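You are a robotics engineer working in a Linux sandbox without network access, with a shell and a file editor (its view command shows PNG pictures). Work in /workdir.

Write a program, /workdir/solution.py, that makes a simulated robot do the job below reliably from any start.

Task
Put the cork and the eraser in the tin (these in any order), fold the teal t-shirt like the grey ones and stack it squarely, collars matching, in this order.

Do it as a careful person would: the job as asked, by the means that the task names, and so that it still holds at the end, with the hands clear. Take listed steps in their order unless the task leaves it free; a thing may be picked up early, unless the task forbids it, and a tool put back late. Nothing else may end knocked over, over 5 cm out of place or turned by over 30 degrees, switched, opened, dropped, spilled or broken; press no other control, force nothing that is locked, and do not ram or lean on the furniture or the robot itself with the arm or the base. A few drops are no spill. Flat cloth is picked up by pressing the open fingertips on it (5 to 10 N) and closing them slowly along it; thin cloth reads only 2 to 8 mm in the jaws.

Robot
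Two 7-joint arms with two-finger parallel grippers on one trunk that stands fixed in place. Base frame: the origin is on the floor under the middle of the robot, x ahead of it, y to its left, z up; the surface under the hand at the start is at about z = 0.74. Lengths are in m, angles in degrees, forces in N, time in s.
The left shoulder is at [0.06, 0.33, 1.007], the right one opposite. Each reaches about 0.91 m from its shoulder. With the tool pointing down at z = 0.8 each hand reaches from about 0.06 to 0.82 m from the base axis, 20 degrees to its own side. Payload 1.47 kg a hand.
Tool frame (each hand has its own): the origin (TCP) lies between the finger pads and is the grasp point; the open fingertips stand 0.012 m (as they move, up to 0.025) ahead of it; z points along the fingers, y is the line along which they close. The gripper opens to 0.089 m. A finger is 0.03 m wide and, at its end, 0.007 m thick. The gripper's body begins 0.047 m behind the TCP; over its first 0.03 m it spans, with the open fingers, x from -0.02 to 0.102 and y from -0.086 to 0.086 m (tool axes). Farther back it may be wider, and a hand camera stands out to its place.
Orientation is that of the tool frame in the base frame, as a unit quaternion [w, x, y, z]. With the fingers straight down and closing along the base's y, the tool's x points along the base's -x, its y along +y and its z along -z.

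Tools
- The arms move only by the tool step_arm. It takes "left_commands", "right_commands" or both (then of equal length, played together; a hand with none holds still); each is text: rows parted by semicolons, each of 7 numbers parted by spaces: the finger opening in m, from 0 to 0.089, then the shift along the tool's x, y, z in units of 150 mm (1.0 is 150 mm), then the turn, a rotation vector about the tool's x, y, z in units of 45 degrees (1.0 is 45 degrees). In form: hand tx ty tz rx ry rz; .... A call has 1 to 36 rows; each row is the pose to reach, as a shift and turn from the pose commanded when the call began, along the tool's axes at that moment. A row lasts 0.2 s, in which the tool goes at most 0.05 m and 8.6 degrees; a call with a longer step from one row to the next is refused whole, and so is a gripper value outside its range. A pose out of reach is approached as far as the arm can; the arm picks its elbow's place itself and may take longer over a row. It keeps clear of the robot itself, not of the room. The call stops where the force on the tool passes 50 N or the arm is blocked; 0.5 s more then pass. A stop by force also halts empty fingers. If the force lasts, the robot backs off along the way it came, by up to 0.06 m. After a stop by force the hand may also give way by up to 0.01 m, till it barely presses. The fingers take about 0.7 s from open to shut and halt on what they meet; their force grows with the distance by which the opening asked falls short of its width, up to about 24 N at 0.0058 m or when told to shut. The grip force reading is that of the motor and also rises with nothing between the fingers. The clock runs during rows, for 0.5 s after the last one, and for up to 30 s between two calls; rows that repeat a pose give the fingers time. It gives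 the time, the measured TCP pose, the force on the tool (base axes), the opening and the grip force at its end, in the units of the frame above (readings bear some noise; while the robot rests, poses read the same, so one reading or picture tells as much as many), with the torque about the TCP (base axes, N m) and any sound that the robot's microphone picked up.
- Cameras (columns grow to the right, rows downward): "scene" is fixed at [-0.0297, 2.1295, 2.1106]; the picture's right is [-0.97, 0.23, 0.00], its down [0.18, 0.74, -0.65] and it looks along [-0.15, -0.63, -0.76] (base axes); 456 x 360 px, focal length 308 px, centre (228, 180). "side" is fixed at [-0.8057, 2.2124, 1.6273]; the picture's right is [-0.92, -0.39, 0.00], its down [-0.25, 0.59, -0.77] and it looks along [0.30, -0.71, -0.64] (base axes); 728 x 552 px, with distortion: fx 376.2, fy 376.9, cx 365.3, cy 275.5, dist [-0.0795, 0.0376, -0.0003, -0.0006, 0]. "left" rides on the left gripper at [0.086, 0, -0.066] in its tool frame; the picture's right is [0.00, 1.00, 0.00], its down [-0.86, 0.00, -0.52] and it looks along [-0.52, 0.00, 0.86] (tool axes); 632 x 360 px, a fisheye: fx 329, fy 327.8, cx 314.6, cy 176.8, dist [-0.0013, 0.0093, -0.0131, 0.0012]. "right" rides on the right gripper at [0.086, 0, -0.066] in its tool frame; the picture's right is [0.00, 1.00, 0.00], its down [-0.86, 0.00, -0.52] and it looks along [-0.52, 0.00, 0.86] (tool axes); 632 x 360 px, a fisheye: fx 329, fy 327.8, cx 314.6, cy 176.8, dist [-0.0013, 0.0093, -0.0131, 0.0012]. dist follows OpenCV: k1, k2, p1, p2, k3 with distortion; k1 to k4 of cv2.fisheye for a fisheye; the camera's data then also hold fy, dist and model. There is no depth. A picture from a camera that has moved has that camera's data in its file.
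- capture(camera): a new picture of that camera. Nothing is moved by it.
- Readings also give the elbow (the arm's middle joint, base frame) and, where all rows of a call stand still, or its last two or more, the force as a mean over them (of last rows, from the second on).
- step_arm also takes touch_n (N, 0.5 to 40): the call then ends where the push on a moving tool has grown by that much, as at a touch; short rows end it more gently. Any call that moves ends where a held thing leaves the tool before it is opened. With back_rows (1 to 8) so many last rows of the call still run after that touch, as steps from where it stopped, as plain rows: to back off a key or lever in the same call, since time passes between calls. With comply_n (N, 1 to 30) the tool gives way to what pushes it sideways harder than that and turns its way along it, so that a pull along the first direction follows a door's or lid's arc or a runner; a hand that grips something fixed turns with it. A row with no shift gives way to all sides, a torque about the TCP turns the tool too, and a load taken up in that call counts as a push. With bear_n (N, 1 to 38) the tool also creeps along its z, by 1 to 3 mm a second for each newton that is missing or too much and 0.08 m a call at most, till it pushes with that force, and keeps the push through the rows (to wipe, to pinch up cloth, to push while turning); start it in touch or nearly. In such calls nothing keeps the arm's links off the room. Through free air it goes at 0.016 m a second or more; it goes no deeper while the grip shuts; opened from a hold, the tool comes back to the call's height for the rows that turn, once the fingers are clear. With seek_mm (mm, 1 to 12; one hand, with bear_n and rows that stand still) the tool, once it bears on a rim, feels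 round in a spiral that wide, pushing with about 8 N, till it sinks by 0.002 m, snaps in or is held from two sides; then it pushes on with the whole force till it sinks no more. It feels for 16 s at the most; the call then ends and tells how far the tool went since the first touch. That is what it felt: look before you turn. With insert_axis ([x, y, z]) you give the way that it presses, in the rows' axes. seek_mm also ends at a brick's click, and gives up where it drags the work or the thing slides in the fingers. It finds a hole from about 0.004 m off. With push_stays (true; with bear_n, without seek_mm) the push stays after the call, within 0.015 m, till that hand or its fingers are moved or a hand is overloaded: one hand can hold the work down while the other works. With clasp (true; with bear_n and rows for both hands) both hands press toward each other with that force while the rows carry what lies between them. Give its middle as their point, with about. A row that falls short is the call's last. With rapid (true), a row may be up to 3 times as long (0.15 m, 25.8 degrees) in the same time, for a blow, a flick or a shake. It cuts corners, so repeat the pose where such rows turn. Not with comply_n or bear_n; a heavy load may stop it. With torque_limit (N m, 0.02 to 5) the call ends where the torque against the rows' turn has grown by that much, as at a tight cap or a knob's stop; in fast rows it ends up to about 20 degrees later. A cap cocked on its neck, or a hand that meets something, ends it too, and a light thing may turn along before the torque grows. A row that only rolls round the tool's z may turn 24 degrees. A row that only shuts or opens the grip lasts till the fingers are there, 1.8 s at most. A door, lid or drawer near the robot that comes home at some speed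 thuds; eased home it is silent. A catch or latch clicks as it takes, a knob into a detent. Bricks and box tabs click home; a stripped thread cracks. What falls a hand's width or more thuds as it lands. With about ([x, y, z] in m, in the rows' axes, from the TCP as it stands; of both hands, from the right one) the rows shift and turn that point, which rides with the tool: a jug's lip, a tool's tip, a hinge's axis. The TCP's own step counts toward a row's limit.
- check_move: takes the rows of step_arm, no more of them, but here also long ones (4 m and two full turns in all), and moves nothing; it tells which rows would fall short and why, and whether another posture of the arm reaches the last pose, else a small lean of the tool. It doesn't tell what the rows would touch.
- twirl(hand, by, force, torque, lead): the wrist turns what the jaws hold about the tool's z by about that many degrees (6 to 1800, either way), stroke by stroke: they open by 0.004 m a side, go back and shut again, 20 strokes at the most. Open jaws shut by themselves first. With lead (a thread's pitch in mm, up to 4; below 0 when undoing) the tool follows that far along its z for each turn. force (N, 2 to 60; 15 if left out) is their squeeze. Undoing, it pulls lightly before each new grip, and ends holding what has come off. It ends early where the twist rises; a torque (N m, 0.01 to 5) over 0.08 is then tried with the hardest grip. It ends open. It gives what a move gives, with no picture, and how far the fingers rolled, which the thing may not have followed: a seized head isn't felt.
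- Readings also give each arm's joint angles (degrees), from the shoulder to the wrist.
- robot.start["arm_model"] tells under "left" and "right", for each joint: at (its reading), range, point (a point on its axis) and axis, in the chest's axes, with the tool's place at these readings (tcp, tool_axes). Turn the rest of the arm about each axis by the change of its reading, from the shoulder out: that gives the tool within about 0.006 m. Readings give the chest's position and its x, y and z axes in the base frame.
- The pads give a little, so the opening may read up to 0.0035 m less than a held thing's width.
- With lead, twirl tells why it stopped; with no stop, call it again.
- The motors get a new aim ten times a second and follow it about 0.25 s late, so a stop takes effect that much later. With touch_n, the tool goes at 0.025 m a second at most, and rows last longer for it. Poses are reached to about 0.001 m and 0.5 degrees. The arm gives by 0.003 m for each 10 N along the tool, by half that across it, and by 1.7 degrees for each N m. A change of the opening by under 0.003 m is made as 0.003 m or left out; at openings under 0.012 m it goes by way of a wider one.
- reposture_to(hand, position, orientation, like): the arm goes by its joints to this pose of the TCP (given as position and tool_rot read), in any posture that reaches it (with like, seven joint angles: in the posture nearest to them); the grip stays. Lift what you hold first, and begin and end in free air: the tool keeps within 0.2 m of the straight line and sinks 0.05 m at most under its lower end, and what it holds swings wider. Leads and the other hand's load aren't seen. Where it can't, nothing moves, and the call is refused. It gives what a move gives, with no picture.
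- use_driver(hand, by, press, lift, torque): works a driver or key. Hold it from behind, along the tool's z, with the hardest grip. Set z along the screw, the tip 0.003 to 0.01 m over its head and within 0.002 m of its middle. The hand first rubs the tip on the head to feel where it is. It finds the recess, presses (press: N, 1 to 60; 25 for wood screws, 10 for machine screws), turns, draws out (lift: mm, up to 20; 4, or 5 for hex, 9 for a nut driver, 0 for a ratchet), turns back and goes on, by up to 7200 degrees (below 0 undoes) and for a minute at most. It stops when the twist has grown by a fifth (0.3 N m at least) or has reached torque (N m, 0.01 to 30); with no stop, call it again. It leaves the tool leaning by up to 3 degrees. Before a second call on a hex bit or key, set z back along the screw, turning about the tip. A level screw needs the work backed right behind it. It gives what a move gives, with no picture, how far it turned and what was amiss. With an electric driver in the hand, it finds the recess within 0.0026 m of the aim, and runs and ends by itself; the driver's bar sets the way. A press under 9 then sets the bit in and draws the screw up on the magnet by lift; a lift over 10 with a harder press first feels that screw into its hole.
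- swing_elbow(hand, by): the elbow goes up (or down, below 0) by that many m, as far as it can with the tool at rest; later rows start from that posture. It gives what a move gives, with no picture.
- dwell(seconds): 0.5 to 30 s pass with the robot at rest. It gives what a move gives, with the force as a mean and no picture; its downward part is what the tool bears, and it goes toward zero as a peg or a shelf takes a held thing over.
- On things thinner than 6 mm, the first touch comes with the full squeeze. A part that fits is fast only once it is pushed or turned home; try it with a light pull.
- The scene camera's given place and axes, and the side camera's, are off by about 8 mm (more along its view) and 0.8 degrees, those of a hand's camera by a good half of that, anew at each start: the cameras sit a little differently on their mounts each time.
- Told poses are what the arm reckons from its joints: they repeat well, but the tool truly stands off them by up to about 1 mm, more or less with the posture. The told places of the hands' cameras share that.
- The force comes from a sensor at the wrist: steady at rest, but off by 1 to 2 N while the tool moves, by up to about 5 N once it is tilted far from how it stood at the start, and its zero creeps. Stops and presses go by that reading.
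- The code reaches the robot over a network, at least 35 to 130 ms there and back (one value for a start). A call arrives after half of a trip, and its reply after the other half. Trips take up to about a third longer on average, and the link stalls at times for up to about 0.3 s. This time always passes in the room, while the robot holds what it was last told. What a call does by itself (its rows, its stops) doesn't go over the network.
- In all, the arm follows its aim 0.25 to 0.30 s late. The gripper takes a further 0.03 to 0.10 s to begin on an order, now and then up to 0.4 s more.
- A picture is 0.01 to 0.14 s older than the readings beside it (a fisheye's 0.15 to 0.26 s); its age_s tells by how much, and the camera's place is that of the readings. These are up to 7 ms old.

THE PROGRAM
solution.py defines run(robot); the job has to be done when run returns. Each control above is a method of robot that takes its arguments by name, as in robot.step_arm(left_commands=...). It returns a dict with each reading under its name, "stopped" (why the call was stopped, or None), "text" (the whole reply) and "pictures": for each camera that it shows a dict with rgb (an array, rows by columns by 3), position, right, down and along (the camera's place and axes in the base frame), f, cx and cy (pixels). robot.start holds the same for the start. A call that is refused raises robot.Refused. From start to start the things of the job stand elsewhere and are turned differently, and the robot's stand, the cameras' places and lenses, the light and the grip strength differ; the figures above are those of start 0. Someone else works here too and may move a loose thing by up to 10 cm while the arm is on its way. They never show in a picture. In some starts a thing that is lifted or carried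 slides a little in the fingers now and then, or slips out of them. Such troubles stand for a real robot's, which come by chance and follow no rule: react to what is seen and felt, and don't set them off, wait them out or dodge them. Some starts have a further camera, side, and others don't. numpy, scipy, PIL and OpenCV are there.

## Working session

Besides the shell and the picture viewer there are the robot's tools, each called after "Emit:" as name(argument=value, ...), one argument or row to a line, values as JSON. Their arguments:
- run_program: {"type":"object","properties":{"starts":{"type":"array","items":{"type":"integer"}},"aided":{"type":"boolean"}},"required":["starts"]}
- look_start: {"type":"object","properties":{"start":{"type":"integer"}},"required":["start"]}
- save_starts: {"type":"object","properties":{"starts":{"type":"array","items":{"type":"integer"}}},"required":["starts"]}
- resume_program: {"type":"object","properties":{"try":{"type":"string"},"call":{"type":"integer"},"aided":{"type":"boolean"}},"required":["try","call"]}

Start 0 reads:
time_s: 0.0
left_position: [0.4303, 0.1707, 1.0022]
left_tool_rot: [0.0, 0.0, 1.0, 0.0]
left_force: [0.0, 0.0, 0.0]
left_wrist_torque: [0.0, 0.0, 0.0]
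left_gripper_width: 0.0889
left_grasp_force: 0.0
left_joint angles: [39.0, -14.4, -14.3, 125.7, -3.8, 68.3, -153.4]
left_elbow: [0.05, 0.3551, 1.3031]
right_position: [0.4204, -0.1934, 1.055]
right_tool_rot: [0.001, -0.001, 1.0, 0.0]
right_force: [0.0, 0.0, 0.0]
right_wrist_torque: [0.0, 0.0, 0.0]
right_gripper_width: 0.0889
right_grasp_force: 0.1
right_joint angles: [58.9, -22.1, -31.6, 120.7, -11.6, 78.5, -148.6]
right_elbow: [0.0479, -0.403, 1.2949]
chest position: [0.0002, 0.0001, 1.0069]
chest axes: [[1.0, 0.0004, 0.0], [-0.0004, 1.0, 0.0], [0.0, 0.0, 1.0]]
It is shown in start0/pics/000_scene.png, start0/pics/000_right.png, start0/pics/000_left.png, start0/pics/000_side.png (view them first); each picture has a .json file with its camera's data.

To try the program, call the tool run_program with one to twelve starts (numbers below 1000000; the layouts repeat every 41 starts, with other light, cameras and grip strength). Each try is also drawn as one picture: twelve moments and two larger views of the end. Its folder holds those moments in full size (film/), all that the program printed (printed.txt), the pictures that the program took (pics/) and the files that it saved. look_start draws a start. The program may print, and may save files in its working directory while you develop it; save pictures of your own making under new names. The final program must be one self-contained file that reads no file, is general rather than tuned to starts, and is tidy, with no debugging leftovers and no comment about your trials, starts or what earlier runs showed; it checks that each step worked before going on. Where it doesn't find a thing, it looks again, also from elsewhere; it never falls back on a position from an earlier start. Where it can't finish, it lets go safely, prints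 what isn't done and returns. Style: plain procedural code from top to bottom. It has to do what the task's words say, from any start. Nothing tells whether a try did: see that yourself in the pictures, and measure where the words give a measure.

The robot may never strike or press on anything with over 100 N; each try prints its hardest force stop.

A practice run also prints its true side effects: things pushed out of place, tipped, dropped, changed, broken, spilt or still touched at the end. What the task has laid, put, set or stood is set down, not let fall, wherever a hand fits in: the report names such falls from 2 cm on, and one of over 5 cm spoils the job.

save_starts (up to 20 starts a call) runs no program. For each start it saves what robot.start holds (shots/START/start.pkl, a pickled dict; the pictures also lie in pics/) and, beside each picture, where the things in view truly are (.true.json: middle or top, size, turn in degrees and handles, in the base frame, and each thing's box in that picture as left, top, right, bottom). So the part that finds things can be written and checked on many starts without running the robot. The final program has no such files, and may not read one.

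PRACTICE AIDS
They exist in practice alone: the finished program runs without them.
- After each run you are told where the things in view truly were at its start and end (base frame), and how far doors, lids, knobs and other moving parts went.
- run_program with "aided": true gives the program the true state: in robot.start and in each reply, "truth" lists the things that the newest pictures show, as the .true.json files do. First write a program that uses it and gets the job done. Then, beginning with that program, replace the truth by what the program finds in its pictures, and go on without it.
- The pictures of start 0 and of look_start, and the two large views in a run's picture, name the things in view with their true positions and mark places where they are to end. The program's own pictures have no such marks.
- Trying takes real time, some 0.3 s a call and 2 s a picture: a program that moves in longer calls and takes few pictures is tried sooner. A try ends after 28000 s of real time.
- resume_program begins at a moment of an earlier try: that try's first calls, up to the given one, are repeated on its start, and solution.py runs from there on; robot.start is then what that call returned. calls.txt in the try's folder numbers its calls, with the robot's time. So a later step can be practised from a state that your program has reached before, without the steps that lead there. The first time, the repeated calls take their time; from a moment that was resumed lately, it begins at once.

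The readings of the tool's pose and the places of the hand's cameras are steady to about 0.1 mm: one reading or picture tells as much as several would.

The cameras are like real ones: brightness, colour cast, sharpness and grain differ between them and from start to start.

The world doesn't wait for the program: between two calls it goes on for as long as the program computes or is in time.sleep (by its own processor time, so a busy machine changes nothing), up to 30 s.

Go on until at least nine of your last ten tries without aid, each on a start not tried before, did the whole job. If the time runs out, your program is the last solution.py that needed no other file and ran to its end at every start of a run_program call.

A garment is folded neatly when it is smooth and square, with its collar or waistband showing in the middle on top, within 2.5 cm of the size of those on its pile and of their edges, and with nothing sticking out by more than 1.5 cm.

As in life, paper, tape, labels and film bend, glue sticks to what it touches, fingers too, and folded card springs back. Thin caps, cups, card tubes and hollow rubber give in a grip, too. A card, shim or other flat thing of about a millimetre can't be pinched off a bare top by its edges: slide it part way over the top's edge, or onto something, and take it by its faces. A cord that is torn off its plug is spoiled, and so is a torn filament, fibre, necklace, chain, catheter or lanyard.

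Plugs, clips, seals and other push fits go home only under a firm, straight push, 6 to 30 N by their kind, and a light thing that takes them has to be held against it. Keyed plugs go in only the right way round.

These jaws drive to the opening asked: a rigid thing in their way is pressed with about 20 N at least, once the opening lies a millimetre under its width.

```bash
cd /workdir; ls -laR . | head -50; for f in start0/pics/*.json; do echo $f; cat $f; echo; done; nproc; free -g; python3 -V
```

```text
.:
total 16
drwxr-xr-x  4 agent agent 4096 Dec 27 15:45 .
drwxr-xr-x 22 root  root  4096 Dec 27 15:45 ..
drwxr-xr-x  2 agent agent 4096 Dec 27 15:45 pics
drwxr-xr-x  3 agent agent 4096 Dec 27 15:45 start0

./pics:
total 8
drwxr-xr-x 2 agent agent 4096 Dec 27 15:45 .
drwxr-xr-x 4 agent agent 4096 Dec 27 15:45 ..

./start0:
total 12
drwxr-xr-x 3 agent agent 4096 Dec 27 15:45 .
drwxr-xr-x 4 agent agent 4096 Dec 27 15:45 ..
drwxr-xr-x 2 agent agent 4096 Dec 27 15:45 pics

./start0/pics:
total 1440
drwxr-xr-x 2 agent agent   4096 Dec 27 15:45 .
drwxr-xr-x 3 agent agent   4096 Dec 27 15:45 ..
-rw-r--r-- 1 agent agent    270 Jan  1  1970 000_left.json
-rw-r--r-- 1 agent agent 304245 Jan  1  1970 000_left.png
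-rw-r--r-- 1 agent agent    267 Jan  1  1970 000_right.json
-rw-r--r-- 1 agent agent 268423 Jan  1  1970 000_right.png
-rw-r--r-- 1 agent agent    198 Jan  1  1970 000_scene.json
-rw-r--r-- 1 agent agent 305838 Jan  1  1970 000_scene.png
-rw-r--r-- 1 agent agent    279 Jan  1  1970 000_side.json
-rw-r--r-- 1 agent agent 563130 Jan  1  1970 000_side.png
start0/pics/000_left.json
{"position": [0.3434, 0.17, 1.0695], "right": [0.0005, 1.0, -0.0001], "down": [0.8553, -0.0003, 0.518], "along": [0.518, -0.0003, -0.8553], "f": 329.0, "cx": 314.6, "cy": 176.8, "fy": 327.8, "dist": [-0.0013, 0.0093, -0.0131, 0.0012], "model": "fisheye", "age_s": 0.229}
start0/pics/000_right.json
{"position": [0.334, -0.1931, 1.1223], "right": [0.0001, 1.0, 0.0002], "down": [0.855, -0.0002, 0.5186], "along": [0.5186, 0.0, -0.855], "f": 329.0, "cx": 314.6, "cy": 176.8, "fy": 327.8, "dist": [-0.0013, 0.0093, -0.0131, 0.0012], "model": "fisheye", "age_s": 0.179}
start0/pics/000_scene.json
{"position": [-0.0297, 2.1295, 2.1106], "right": [-0.9728, 0.2318, 0.0], "down": [0.176, 0.7387, -0.6506], "along": [-0.1508, -0.6329, -0.7594], "f": 307.6, "cx": 228.0, "cy": 180.0, "age_s": 0.081}
start0/pics/000_side.json
{"position": [-0.8057, 2.2124, 1.6273], "right": [-0.922, -0.3872, 0.0], "down": [-0.2462, 0.5861, -0.7719], "along": [0.2989, -0.7117, -0.6357], "f": 376.2, "cx": 365.3, "cy": 275.5, "fy": 376.9, "dist": [-0.0795, 0.0376, -0.0003, -0.0006, 0], "model": "radial", "age_s": 0.113}
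2
               total        used        free      shared  buff/cache   available
Mem:               3           0           3           0           0           3
Swap:              0           0           0
Python 3.13.15
```

View /workdir/start0/pics/000_scene.png

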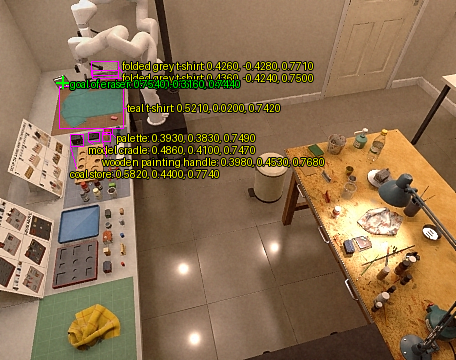

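View /workdir/start0/pics/000_side.png

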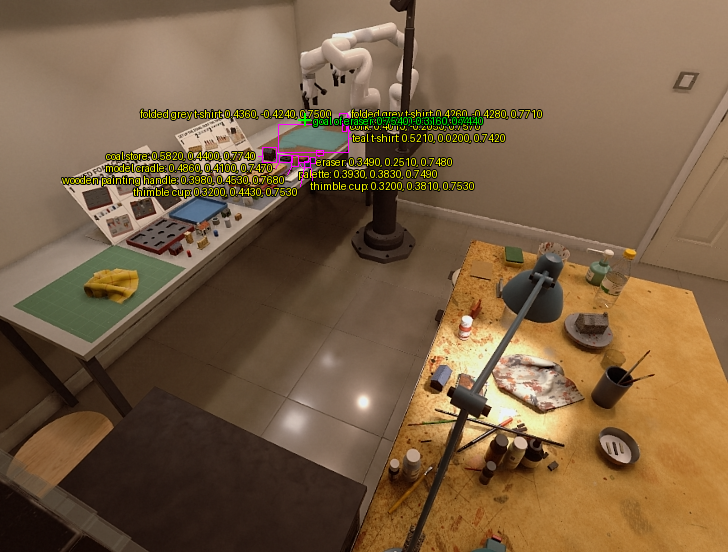

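View /workdir/start0/pics/000_left.png

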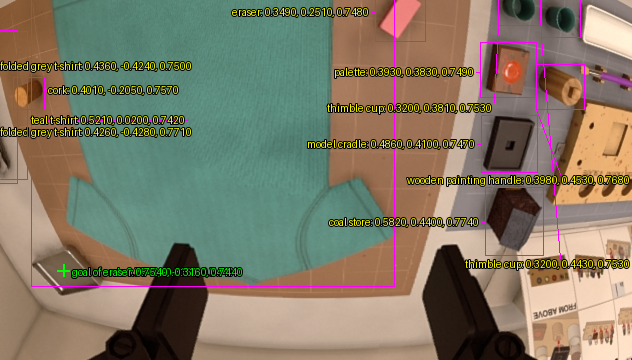

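View /workdir/start0/pics/000_right.png

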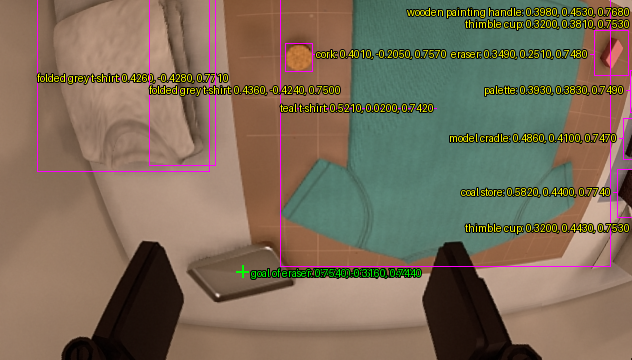

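Emit:
save_starts(
  starts=[0,1,2,3,4,5,6,7,8,9,10,11,12,13,14,15,16,17,18,19],
)

```text
shots/0: start.pkl, pics/000_scene.true.json, pics/000_right.true.json, pics/000_left.true.json, pics/000_side.true.json
shots/1: start.pkl, pics/000_scene.true.json, pics/000_right.true.json, pics/000_left.true.json, pics/000_side.true.json
shots/2: start.pkl, pics/000_scene.true.json, pics/000_right.true.json, pics/000_left.true.json, pics/000_side.true.json
shots/3: start.pkl, pics/000_scene.true.json, pics/000_right.true.json, pics/000_left.true.json, pics/000_side.true.json
shots/4: start.pkl, pics/000_scene.true.json, pics/000_right.true.json, pics/000_left.true.json, pics/000_side.true.json
shots/5: start.pkl, pics/000_scene.true.json, pics/000_right.true.json, pics/000_left.true.json, pics/000_side.true.json
shots/6: start.pkl, pics/000_scene.true.json, pics/000_right.true.json, pics/000_left.true.json, pics/000_side.true.json
shots/7: start.pkl, pics/000_scene.true.json, pics/000_right.true.json, pics/000_left.true.json, pics/000_side.true.json
shots/8: start.pkl, pics/000_scene.true.json, pics/000_right.true.json, pics/000_left.true.json, pics/000_side.true.json
shots/9: start.pkl, pics/000_scene.true.json, pics/000_right.true.json, pics/000_left.true.json, pics/000_side.true.json
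shots/10: start.pkl, pics/000_scene.true.json, pics/000_right.true.json, pics/000_left.true.json, pics/000_side.true.json
shots/11: start.pkl, pics/000_scene.true.json, pics/000_right.true.json, pics/000_left.true.json, pics/000_side.true.json
shots/12: start.pkl, pics/000_scene.true.json, pics/000_right.true.json, pics/000_left.true.json, pics/000_side.true.json
shots/13: start.pkl, pics/000_scene.true.json, pics/000_right.true.json, pics/000_left.true.json, pics/000_side.true.json
shots/14: start.pkl, pics/000_scene.true.json, pics/000_right.true.json, pics/000_left.true.json, pics/000_side.true.json
shots/15: start.pkl, pics/000_scene.true.json, pics/000_right.true.json, pics/000_left.true.json
shots/16: start.pkl, pics/000_scene.true.json, pics/000_right.true.json, pics/000_left.true.json, pics/000_side.true.json
shots/17: start.pkl, pics/000_scene.true.json, pics/000_right.true.json, pics/000_left.true.json, pics/000_side.true.json
shots/18: start.pkl, pics/000_scene.true.json, pics/000_right.true.json, pics/000_left.true.json, pics/000_side.true.json
shots/19: start.pkl, pics/000_scene.true.json, pics/000_right.true.json, pics/000_left.true.json
```

Emit:
look_start(
  start=1,
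)

```text
time_s: 0.0
left_position: [0.3717, 0.1242, 1.0753]
left_tool_rot: [0.0, -0.001, 1.0, 0.0]
left_force: [0.0, 0.0, 0.0]
left_wrist_torque: [0.0, 0.0, 0.0]
left_gripper_width: 0.0888
left_grasp_force: 0.1
left_joint angles: [42.2, -20.6, -7.2, 119.5, -2.6, 81.0, -144.0]
left_elbow: [0.0241, 0.3713, 1.2999]
right_position: [0.4304, -0.1712, 1.0512]
right_tool_rot: [0.0, -0.001, 1.0, 0.0]
right_force: [0.0, 0.0, 0.0]
right_wrist_torque: [0.0, 0.0, 0.0]
right_gripper_width: 0.0888
right_grasp_force: 0.1
right_joint angles: [49.4, -16.3, -22.8, 118.5, -6.4, 76.7, -151.1]
right_elbow: [0.0521, -0.3701, 1.302]
chest position: [-0.0, -0.0, 1.0072]
chest axes: [[1.0, 0.0004, 0.0], [-0.0004, 1.0, 0.0], [0.0, 0.0, 1.0]]
pictures: runs/002_start1/pics/000_scene.png, runs/002_start1/pics/000_right.png, runs/002_start1/pics/000_left.png, runs/002_start1/pics/000_side.png
```

Emit:
save_starts(
  starts=[20,21,22,23,24,25,26,27,28,29,30,31,32,33,34,35,36,37,38,39],
)

```text
shots/20: start.pkl, pics/000_scene.true.json, pics/000_right.true.json, pics/000_left.true.json, pics/000_side.true.json
shots/21: start.pkl, pics/000_scene.true.json, pics/000_right.true.json, pics/000_left.true.json, pics/000_side.true.json
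shots/22: start.pkl, pics/000_scene.true.json, pics/000_right.true.json, pics/000_left.true.json, pics/000_side.true.json
shots/23: start.pkl, pics/000_scene.true.json, pics/000_right.true.json, pics/000_left.true.json, pics/000_side.true.json
shots/24: start.pkl, pics/000_scene.true.json, pics/000_right.true.json, pics/000_left.true.json, pics/000_side.true.json
shots/25: start.pkl, pics/000_scene.true.json, pics/000_right.true.json, pics/000_left.true.json, pics/000_side.true.json
shots/26: start.pkl, pics/000_scene.true.json, pics/000_right.true.json, pics/000_left.true.json, pics/000_side.true.json
shots/27: start.pkl, pics/000_scene.true.json, pics/000_right.true.json, pics/000_left.true.json, pics/000_side.true.json
shots/28: start.pkl, pics/000_scene.true.json, pics/000_right.true.json, pics/000_left.true.json, pics/000_side.true.json
shots/29: start.pkl, pics/000_scene.true.json, pics/000_right.true.json, pics/000_left.true.json, pics/000_side.true.json
shots/30: start.pkl, pics/000_scene.true.json, pics/000_right.true.json, pics/000_left.true.json, pics/000_side.true.json
shots/31: start.pkl, pics/000_scene.true.json, pics/000_right.true.json, pics/000_left.true.json, pics/000_side.true.json
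shots/32: start.pkl, pics/000_scene.true.json, pics/000_right.true.json, pics/000_left.true.json, pics/000_side.true.json
shots/33: start.pkl, pics/000_scene.true.json, pics/000_right.true.json, pics/000_left.true.json, pics/000_side.true.json
shots/34: start.pkl, pics/000_scene.true.json, pics/000_right.true.json, pics/000_left.true.json, pics/000_side.true.json
shots/35: start.pkl, pics/000_scene.true.json, pics/000_right.true.json, pics/000_left.true.json, pics/000_side.true.json
shots/36: start.pkl, pics/000_scene.true.json, pics/000_right.true.json, pics/000_left.true.json, pics/000_side.true.json
shots/37: start.pkl, pics/000_scene.true.json, pics/000_right.true.json, pics/000_left.true.json
shots/38: start.pkl, pics/000_scene.true.json, pics/000_right.true.json, pics/000_left.true.json, pics/000_side.true.json
shots/39: start.pkl, pics/000_scene.true.json, pics/000_right.true.json, pics/000_left.true.json, pics/000_side.true.json
```

```bash
cd /workdir; ls shots/0 shots/0/pics; for c in left right scene; do cat shots/0/pics/000_$c.true.json; echo; done; python3 -c "
import pickle,pprint
s=pickle.load(open('shots/0/start.pkl','rb'))
for k,v in s.items():
    if k=='pictures':
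        for c,p in v.items(): print(c,{a:(b if a!='rgb' else b.shape) for a,b in p.items()})
    else: print(k, repr(v))
"; pip list 2>/dev/null
```

```text
shots/0:
pics
start.pkl

shots/0/pics:
000_left.json
000_left.png
000_left.true.json
000_right.json
000_right.png
000_right.true.json
000_scene.json
000_scene.png
000_scene.true.json
000_side.json
000_side.png
000_side.true.json
{"time_s": 0.0, "things": [{"name": "cork", "centre": [0.401, -0.205, 0.757], "size": [0.028, 0.028, 0.035], "yaw": -32.0, "tilt": 0, "foot_top_z": [0.74, 0.775], "box": [13, 77, 44, 109]}, {"name": "tin", "top": [0.754, -0.316, 0.744], "size": [0.162, 0.092], "yaw": -68.0}, {"name": "eraser", "centre": [0.349, 0.251, 0.748], "size": [0.044, 0.022, 0.016], "yaw": 150.0, "tilt": 0, "foot_top_z": [0.74, 0.756], "box": [375, -11, 425, 41]}, {"name": "teal t-shirt", "centre": [0.521, 0.02, 0.742], "corners": [[0.289, 0.187, 0.742], [0.29, -0.146, 0.742], [0.636, -0.232, 0.743], [0.636, 0.273, 0.743]], "top_z": 0.747, "own_corners": [[0.29, -0.146, 0.742], [0.289, 0.187, 0.742], [0.636, 0.273, 0.743], [0.636, -0.232, 0.743]], "lies_open": 1.0, "neck": [0.724, 0.02, 0.742], "box": [31, -46, 394, 286]}, {"name": "palette", "centre": [0.393, 0.383, 0.749], "size": [0.042, 0.052, 0.018], "yaw": -90.0, "tilt": 0, "foot_top_z": [0.74, 0.758], "box": [480, 42, 536, 97]}, {"name": "thimble cup", "centre": [0.32, 0.381, 0.753], "size": [0.03, 0.029, 0.026], "yaw": -90.0, "tilt": 0, "foot_top_z": [0.74, 0.766], "box": [498, -14, 540, 25]}, {"name": "model cradle", "centre": [0.486, 0.41, 0.747], "size": [0.054, 0.068, 0.014], "yaw": -90.0, "tilt": 0, "foot_top_z": [0.74, 0.754], "box": [481, 115, 537, 172]}, {"name": "folded grey t-shirt", "centre": [0.426, -0.428, 0.771], "size": [0.189, 0.229, 0.021], "yaw":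 -88.0, "tilt": 0, "foot_top_z": [0.761, 0.782], "box": [-55, 30, 17, 183]}, {"name": "wooden painting handle", "centre": [0.398, 0.453, 0.768], "size": [0.034, 0.034, 0.057], "yaw": -90.0, "tilt": 0, "foot_top_z": [0.74, 0.797], "box": [536, 64, 584, 109]}, {"name": "folded grey t-shirt", "centre": [0.436, -0.424, 0.75], "size": [0.189, 0.229, 0.021], "yaw": -91.0, "tilt": 0, "foot_top_z": [0.738, 0.762], "box": [-48, 31, 27, 179]}, {"name": "coal store", "centre": [0.582, 0.44, 0.774], "size": [0.049, 0.06, 0.069], "yaw": -90.0, "tilt": 0, "foot_top_z": [0.74, 0.809], "box": [485, 187, 543, 255]}, {"name": "thimble cup", "centre": [0.32, 0.443, 0.753], "size": [0.03, 0.029, 0.026], "yaw": -90.0, "tilt": 0, "foot_top_z": [0.74, 0.766], "box": [541, -1, 580, 37]}]}
{"time_s": 0.0, "things": [{"name": "cork", "centre": [0.401, -0.205, 0.757], "size": [0.028, 0.028, 0.035], "yaw": -32.0, "tilt": 0, "foot_top_z": [0.74, 0.775], "box": [285, 43, 312, 71]}, {"name": "tin", "top": [0.754, -0.316, 0.744], "size": [0.162, 0.092], "yaw": -68.0}, {"name": "eraser", "centre": [0.349, 0.251, 0.748], "size": [0.044, 0.022, 0.016], "yaw": 150.0, "tilt": 0, "foot_top_z": [0.74, 0.756], "box": [594, 30, 628, 75]}, {"name": "teal t-shirt", "centre": [0.521, 0.02, 0.742], "corners": [[0.289, 0.187, 0.742], [0.29, -0.146, 0.742], [0.636, -0.232, 0.743], [0.636, 0.273, 0.743]], "top_z": 0.747, "own_corners": [[0.29, -0.146, 0.742], [0.289, 0.187, 0.742], [0.636, 0.273, 0.743], [0.636, -0.232, 0.743]], "lies_open": 1.0, "neck": [0.724, 0.02, 0.742], "box": [280, -46, 610, 266]}, {"name": "palette", "centre": [0.393, 0.383, 0.749], "size": [0.042, 0.052, 0.018], "yaw": -90.0, "tilt": 0, "foot_top_z": [0.74, 0.758], "box": [630, 70, 662, 112]}, {"name": "thimble cup", "centre": [0.32, 0.381, 0.753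], "size": [0.03, 0.029, 0.026], "yaw": -90.0, "tilt": 0, "foot_top_z": [0.74, 0.766], "box": [643, 38, 668, 68]}, {"name": "model cradle", "centre": [0.486, 0.41, 0.747], "size": [0.054, 0.068, 0.014], "yaw": -90.0, "tilt": 0, "foot_top_z": [0.74, 0.754], "box": [623, 118, 655, 159]}, {"name": "folded grey t-shirt", "centre": [0.426, -0.428, 0.771], "size": [0.189, 0.229, 0.021], "yaw": -88.0, "tilt": 0, "foot_top_z": [0.761, 0.782], "box": [37, -17, 209, 171]}, {"name": "wooden painting handle", "centre": [0.398, 0.453, 0.768], "size": [0.034, 0.034, 0.057], "yaw": -90.0, "tilt": 0, "foot_top_z": [0.74, 0.797], "box": [653, 87, 681, 119]}, {"name": "folded grey t-shirt", "centre": [0.436, -0.424, 0.75], "size": [0.189, 0.229, 0.021], "yaw": -91.0, "tilt": 0, "foot_top_z": [0.738, 0.762], "box": [149, -8, 215, 165]}, {"name": "coal store", "centre": [0.582, 0.44, 0.774], "size": [0.049, 0.06, 0.069], "yaw": -90.0, "tilt": 0, "foot_top_z": [0.74, 0.809], "box": [617, 169, 654, 217]}, {"name": "thimble cup", "centre": [0.32, 0.443, 0.753], "size": [0.03, 0.029, 0.026], "yaw": -90.0, "tilt": 0, "foot_top_z": [0.74, 0.766], "box": [659, 48, 673, 71]}]}
{"time_s": 0.0, "things": [{"name": "cork", "centre": [0.401, -0.205, 0.757], "size": [0.028, 0.028, 0.035], "yaw": -32.0, "tilt": 0, "foot_top_z": [0.74, 0.775]}, {"name": "tin", "top": [0.754, -0.316, 0.744], "size": [0.162, 0.092], "yaw": -68.0}, {"name": "eraser", "centre": [0.349, 0.251, 0.748], "size": [0.044, 0.022, 0.016], "yaw": 150.0, "tilt": 0, "foot_top_z": [0.74, 0.756]}, {"name": "teal t-shirt", "centre": [0.521, 0.02, 0.742], "corners": [[0.289, 0.187, 0.742], [0.29, -0.146, 0.742], [0.636, -0.232, 0.743], [0.636, 0.273, 0.743]], "top_z": 0.747, "own_corners": [[0.29, -0.146, 0.742], [0.289, 0.187, 0.742], [0.636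, 0.273, 0.743], [0.636, -0.232, 0.743]], "lies_open": 1.0, "neck": [0.724, 0.02, 0.742], "box": [59, 86, 123, 128]}, {"name": "palette", "centre": [0.393, 0.383, 0.749], "size": [0.042, 0.052, 0.018], "yaw": -90.0, "tilt": 0, "foot_top_z": [0.74, 0.758], "box": [103, 128, 112, 134]}, {"name": "thimble cup", "centre": [0.32, 0.381, 0.753], "size": [0.03, 0.029, 0.026], "yaw": -90.0, "tilt": 0, "foot_top_z": [0.74, 0.766]}, {"name": "model cradle", "centre": [0.486, 0.41, 0.747], "size": [0.054, 0.068, 0.014], "yaw": -90.0, "tilt": 0, "foot_top_z": [0.74, 0.754], "box": [88, 132, 99, 141]}, {"name": "folded grey t-shirt", "centre": [0.426, -0.428, 0.771], "size": [0.189, 0.229, 0.021], "yaw": -88.0, "tilt": 0, "foot_top_z": [0.761, 0.782], "box": [91, 61, 118, 75]}, {"name": "wooden painting handle", "centre": [0.398, 0.453, 0.768], "size": [0.034, 0.034, 0.057], "yaw": -90.0, "tilt": 0, "foot_top_z": [0.74, 0.797], "box": [102, 132, 110, 141]}, {"name": "folded grey t-shirt", "centre": [0.436, -0.424, 0.75], "size": [0.189, 0.229, 0.021], "yaw": -91.0, "tilt": 0, "foot_top_z": [0.738, 0.762], "box": [92, 70, 118, 78]}, {"name": "coal store", "centre": [0.582, 0.44, 0.774], "size": [0.049, 0.06, 0.069], "yaw": -90.0, "tilt": 0, "foot_top_z": [0.74, 0.809], "box": [70, 134, 83, 146]}, {"name": "thimble cup", "centre": [0.32, 0.443, 0.753], "size": [0.03, 0.029, 0.026], "yaw": -90.0, "tilt": 0, "foot_top_z": [0.74, 0.766]}]}
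stopped None
text 'time_s: 0.0\nleft_position: [0.4303, 0.1707, 1.0022]\nleft_tool_rot: [0.0, 0.0, 1.0, 0.0]\nleft_force: [0.0, 0.0, 0.0]\nleft_wrist_torque: [0.0, 0.0, 0.0]\nleft_gripper_width: 0.0889\nleft_grasp_force: 0.0\nleft_joint angles: [39.0, -14.4, -14.3, 125.7, -3.8, 68.3, -153.4]\nleft_elbow: [0.05, 0.3551, 1.3031]\nright_position: [0.4204, -0.1934, 1.055]\nright_tool_rot: [0.001, -0.001, 1.0, 0.0]\nright_force: [0.0, 0.0, 0.0]\nright_wrist_torque: [0.0, 0.0, 0.0]\nright_gripper_width: 0.0889\nright_grasp_force: 0.1\nright_joint angles: [58.9, -22.1, -31.6, 120.7, -11.6, 78.5, -148.6]\nright_elbow: [0.0479, -0.403, 1.2949]\nchest position: [0.0002, 0.0001, 1.0069]\nchest axes: [[1.0, 0.0004, 0.0], [-0.0004, 1.0, 0.0], [0.0, 0.0, 1.0]]'
time_s 0.0
left_position [0.4303, 0.1707, 1.0022]
left_tool_rot [0.0, 0.0, 1.0, 0.0]
left_force [0.0, 0.0, 0.0]
left_wrist_torque [0.0, 0.0, 0.0]
left_gripper_width 0.0889
left_grasp_force 0.0
left_joint angles [39.0, -14.4, -14.3, 125.7, -3.8, 68.3, -153.4]
left_elbow [0.05, 0.3551, 1.3031]
right_position [0.4204, -0.1934, 1.055]
right_tool_rot [0.001, -0.001, 1.0, 0.0]
right_force [0.0, 0.0, 0.0]
right_wrist_torque [0.0, 0.0, 0.0]
right_gripper_width 0.0889
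right_grasp_force 0.1
right_joint angles [58.9, -22.1, -31.6, 120.7, -11.6, 78.5, -148.6]
right_elbow [0.0479, -0.403, 1.2949]
chest position [0.0002, 0.0001, 1.0069]
chest axes [[1.0, 0.0004, 0.0], [-0.0004, 1.0, 0.0], [0.0, 0.0, 1.0]]
scene {'position': array([-0.0297,  2.1295,  2.1106]), 'right': array([-0.9728,  0.2318,  0.    ]), 'down': array([ 0.176 ,  0.7387, -0.6506]), 'along': array([-0.1508, -0.6329, -0.7594]), 'f': 307.6, 'cx': 228.0, 'cy': 180.0, 'age_s': 0.081, 'rgb': (360, 456, 3)}
right {'position': array([ 0.334 , -0.1931,  1.1223]), 'right': array([1.e-04, 1.e+00, 2.e-04]), 'down': array([ 8.550e-01, -2.000e-04,  5.186e-01]), 'along': array([ 0.5186,  0.    , -0.855 ]), 'f': 329.0, 'cx': 314.6, 'cy': 176.8, 'fy': 327.8, 'dist': array([-0.0013,  0.0093, -0.0131,  0.0012]), 'model': 'fisheye', 'age_s': 0.179, 'rgb': (360, 632, 3)}
left {'position': array([0.3434, 0.17  , 1.0695]), 'right': array([ 5.e-04,  1.e+00, -1.e-04]), 'down': array([ 8.553e-01, -3.000e-04,  5.180e-01]), 'along': array([ 5.180e-01, -3.000e-04, -8.553e-01]), 'f': 329.0, 'cx': 314.6, 'cy': 176.8, 'fy': 327.8, 'dist': array([-0.0013,  0.0093, -0.0131,  0.0012]), 'model': 'fisheye', 'age_s': 0.229, 'rgb': (360, 632, 3)}
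side {'position': array([-0.8057,  2.2124,  1.6273]), 'right': array([-0.922 , -0.3872,  0.    ]), 'down': array([-0.2462,  0.5861, -0.7719]), 'along': array([ 0.2989, -0.7117, -0.6357]), 'f': 376.2, 'cx': 365.3, 'cy': 275.5, 'fy': 376.9, 'dist': array([-0.0795,  0.0376, -0.0003, -0.0006,  0.    ]), 'model': 'radial', 'age_s': 0.113, 'rgb': (552, 728, 3)}
arm_model {'left': {'at': [39.0, -14.44, -14.28, 125.71, -3.79, 68.32, -153.43], 'range': [[-175.0, 175.0], [-116.0, 118.0], [-175.0, 175.0], [-3.0, 181.0], [-175.0, 175.0], [-95.0, 178.0], [-175.0, 175.0]], 'point': [[0.06, 0.33, 0.0], [0.06, 0.33, 0.0], [0.0032, 0.376, 0.2837], [0.0496, 0.355, 0.2964], [0.3622, 0.2045, 0.2419], [0.3622, 0.2045, 0.2419], [0.4302, 0.1705, 0.145]], 'axis': [[0.0, 0.0, -1.0], [0.6293, 0.7771, 0.0], [0.1938, -0.157, -0.9684], [0.4243, 0.9034, -0.0615], [-0.8313, 0.4156, 0.369], [0.4471, 0.8945, 0.0], [-0.0004, 0.0002, 1.0]], 'slides': [False, False, False, False, False, False, False], 'tcp': [0.4303, 0.1705, -0.0048], 'tool_axes': [[-1.0, -0.0002, -0.0004], [-0.0002, 1.0, -0.0002], [0.0004, -0.0002, -1.0]]}, 'right': {'at': [58.85, -22.05, -31.62, 120.69, -11.6, 78.52, -148.58], 'range': [[-175.0, 175.0], [-116.0, 118.0], [-175.0, 175.0], [-3.0, 181.0], [-175.0, 175.0], [-95.0, 178.0], [-175.0, 175.0]], 'point': [[0.06, -0.33, 0.0], [0.06, -0.33, 0.0], [0.0031, -0.4242, 0.2716], [0.0481, -0.4029, 0.2883], [0.3554, -0.2331, 0.2949], [0.3554, -0.2331, 0.2949], [0.4203, -0.1934, 0.198]], 'axis': [[0.0, 0.0, 1.0], [-0.8559, 0.5172, 0.0], [-0.1942, -0.3214, 0.9268], [-0.4775, 0.8563, 0.1968], [0.836, 0.5117, -0.1981], [-0.5221, 0.8529, -0.0003], [0.001, 0.0003, -1.0]], 'slides': [False, False, False, False, False, False, False], 'tcp': [0.4204, -0.1933, 0.0482], 'tool_axes': [[-1.0, -0.0009, -0.001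], [-0.0009, 1.0, 0.0003], [0.001, 0.0003, -1.0]]}}
```

Emit:
save_starts(
  starts=[40,41,42,43,82],
)

```text
shots/40: start.pkl, pics/000_scene.true.json, pics/000_right.true.json, pics/000_left.true.json, pics/000_side.true.json
shots/41: start.pkl, pics/000_scene.true.json, pics/000_right.true.json, pics/000_left.true.json, pics/000_side.true.json
shots/42: start.pkl, pics/000_scene.true.json, pics/000_right.true.json, pics/000_left.true.json, pics/000_side.true.json
shots/43: start.pkl, pics/000_scene.true.json, pics/000_right.true.json, pics/000_left.true.json, pics/000_side.true.json
shots/82: start.pkl, pics/000_scene.true.json, pics/000_right.true.json, pics/000_left.true.json, pics/000_side.true.json
```

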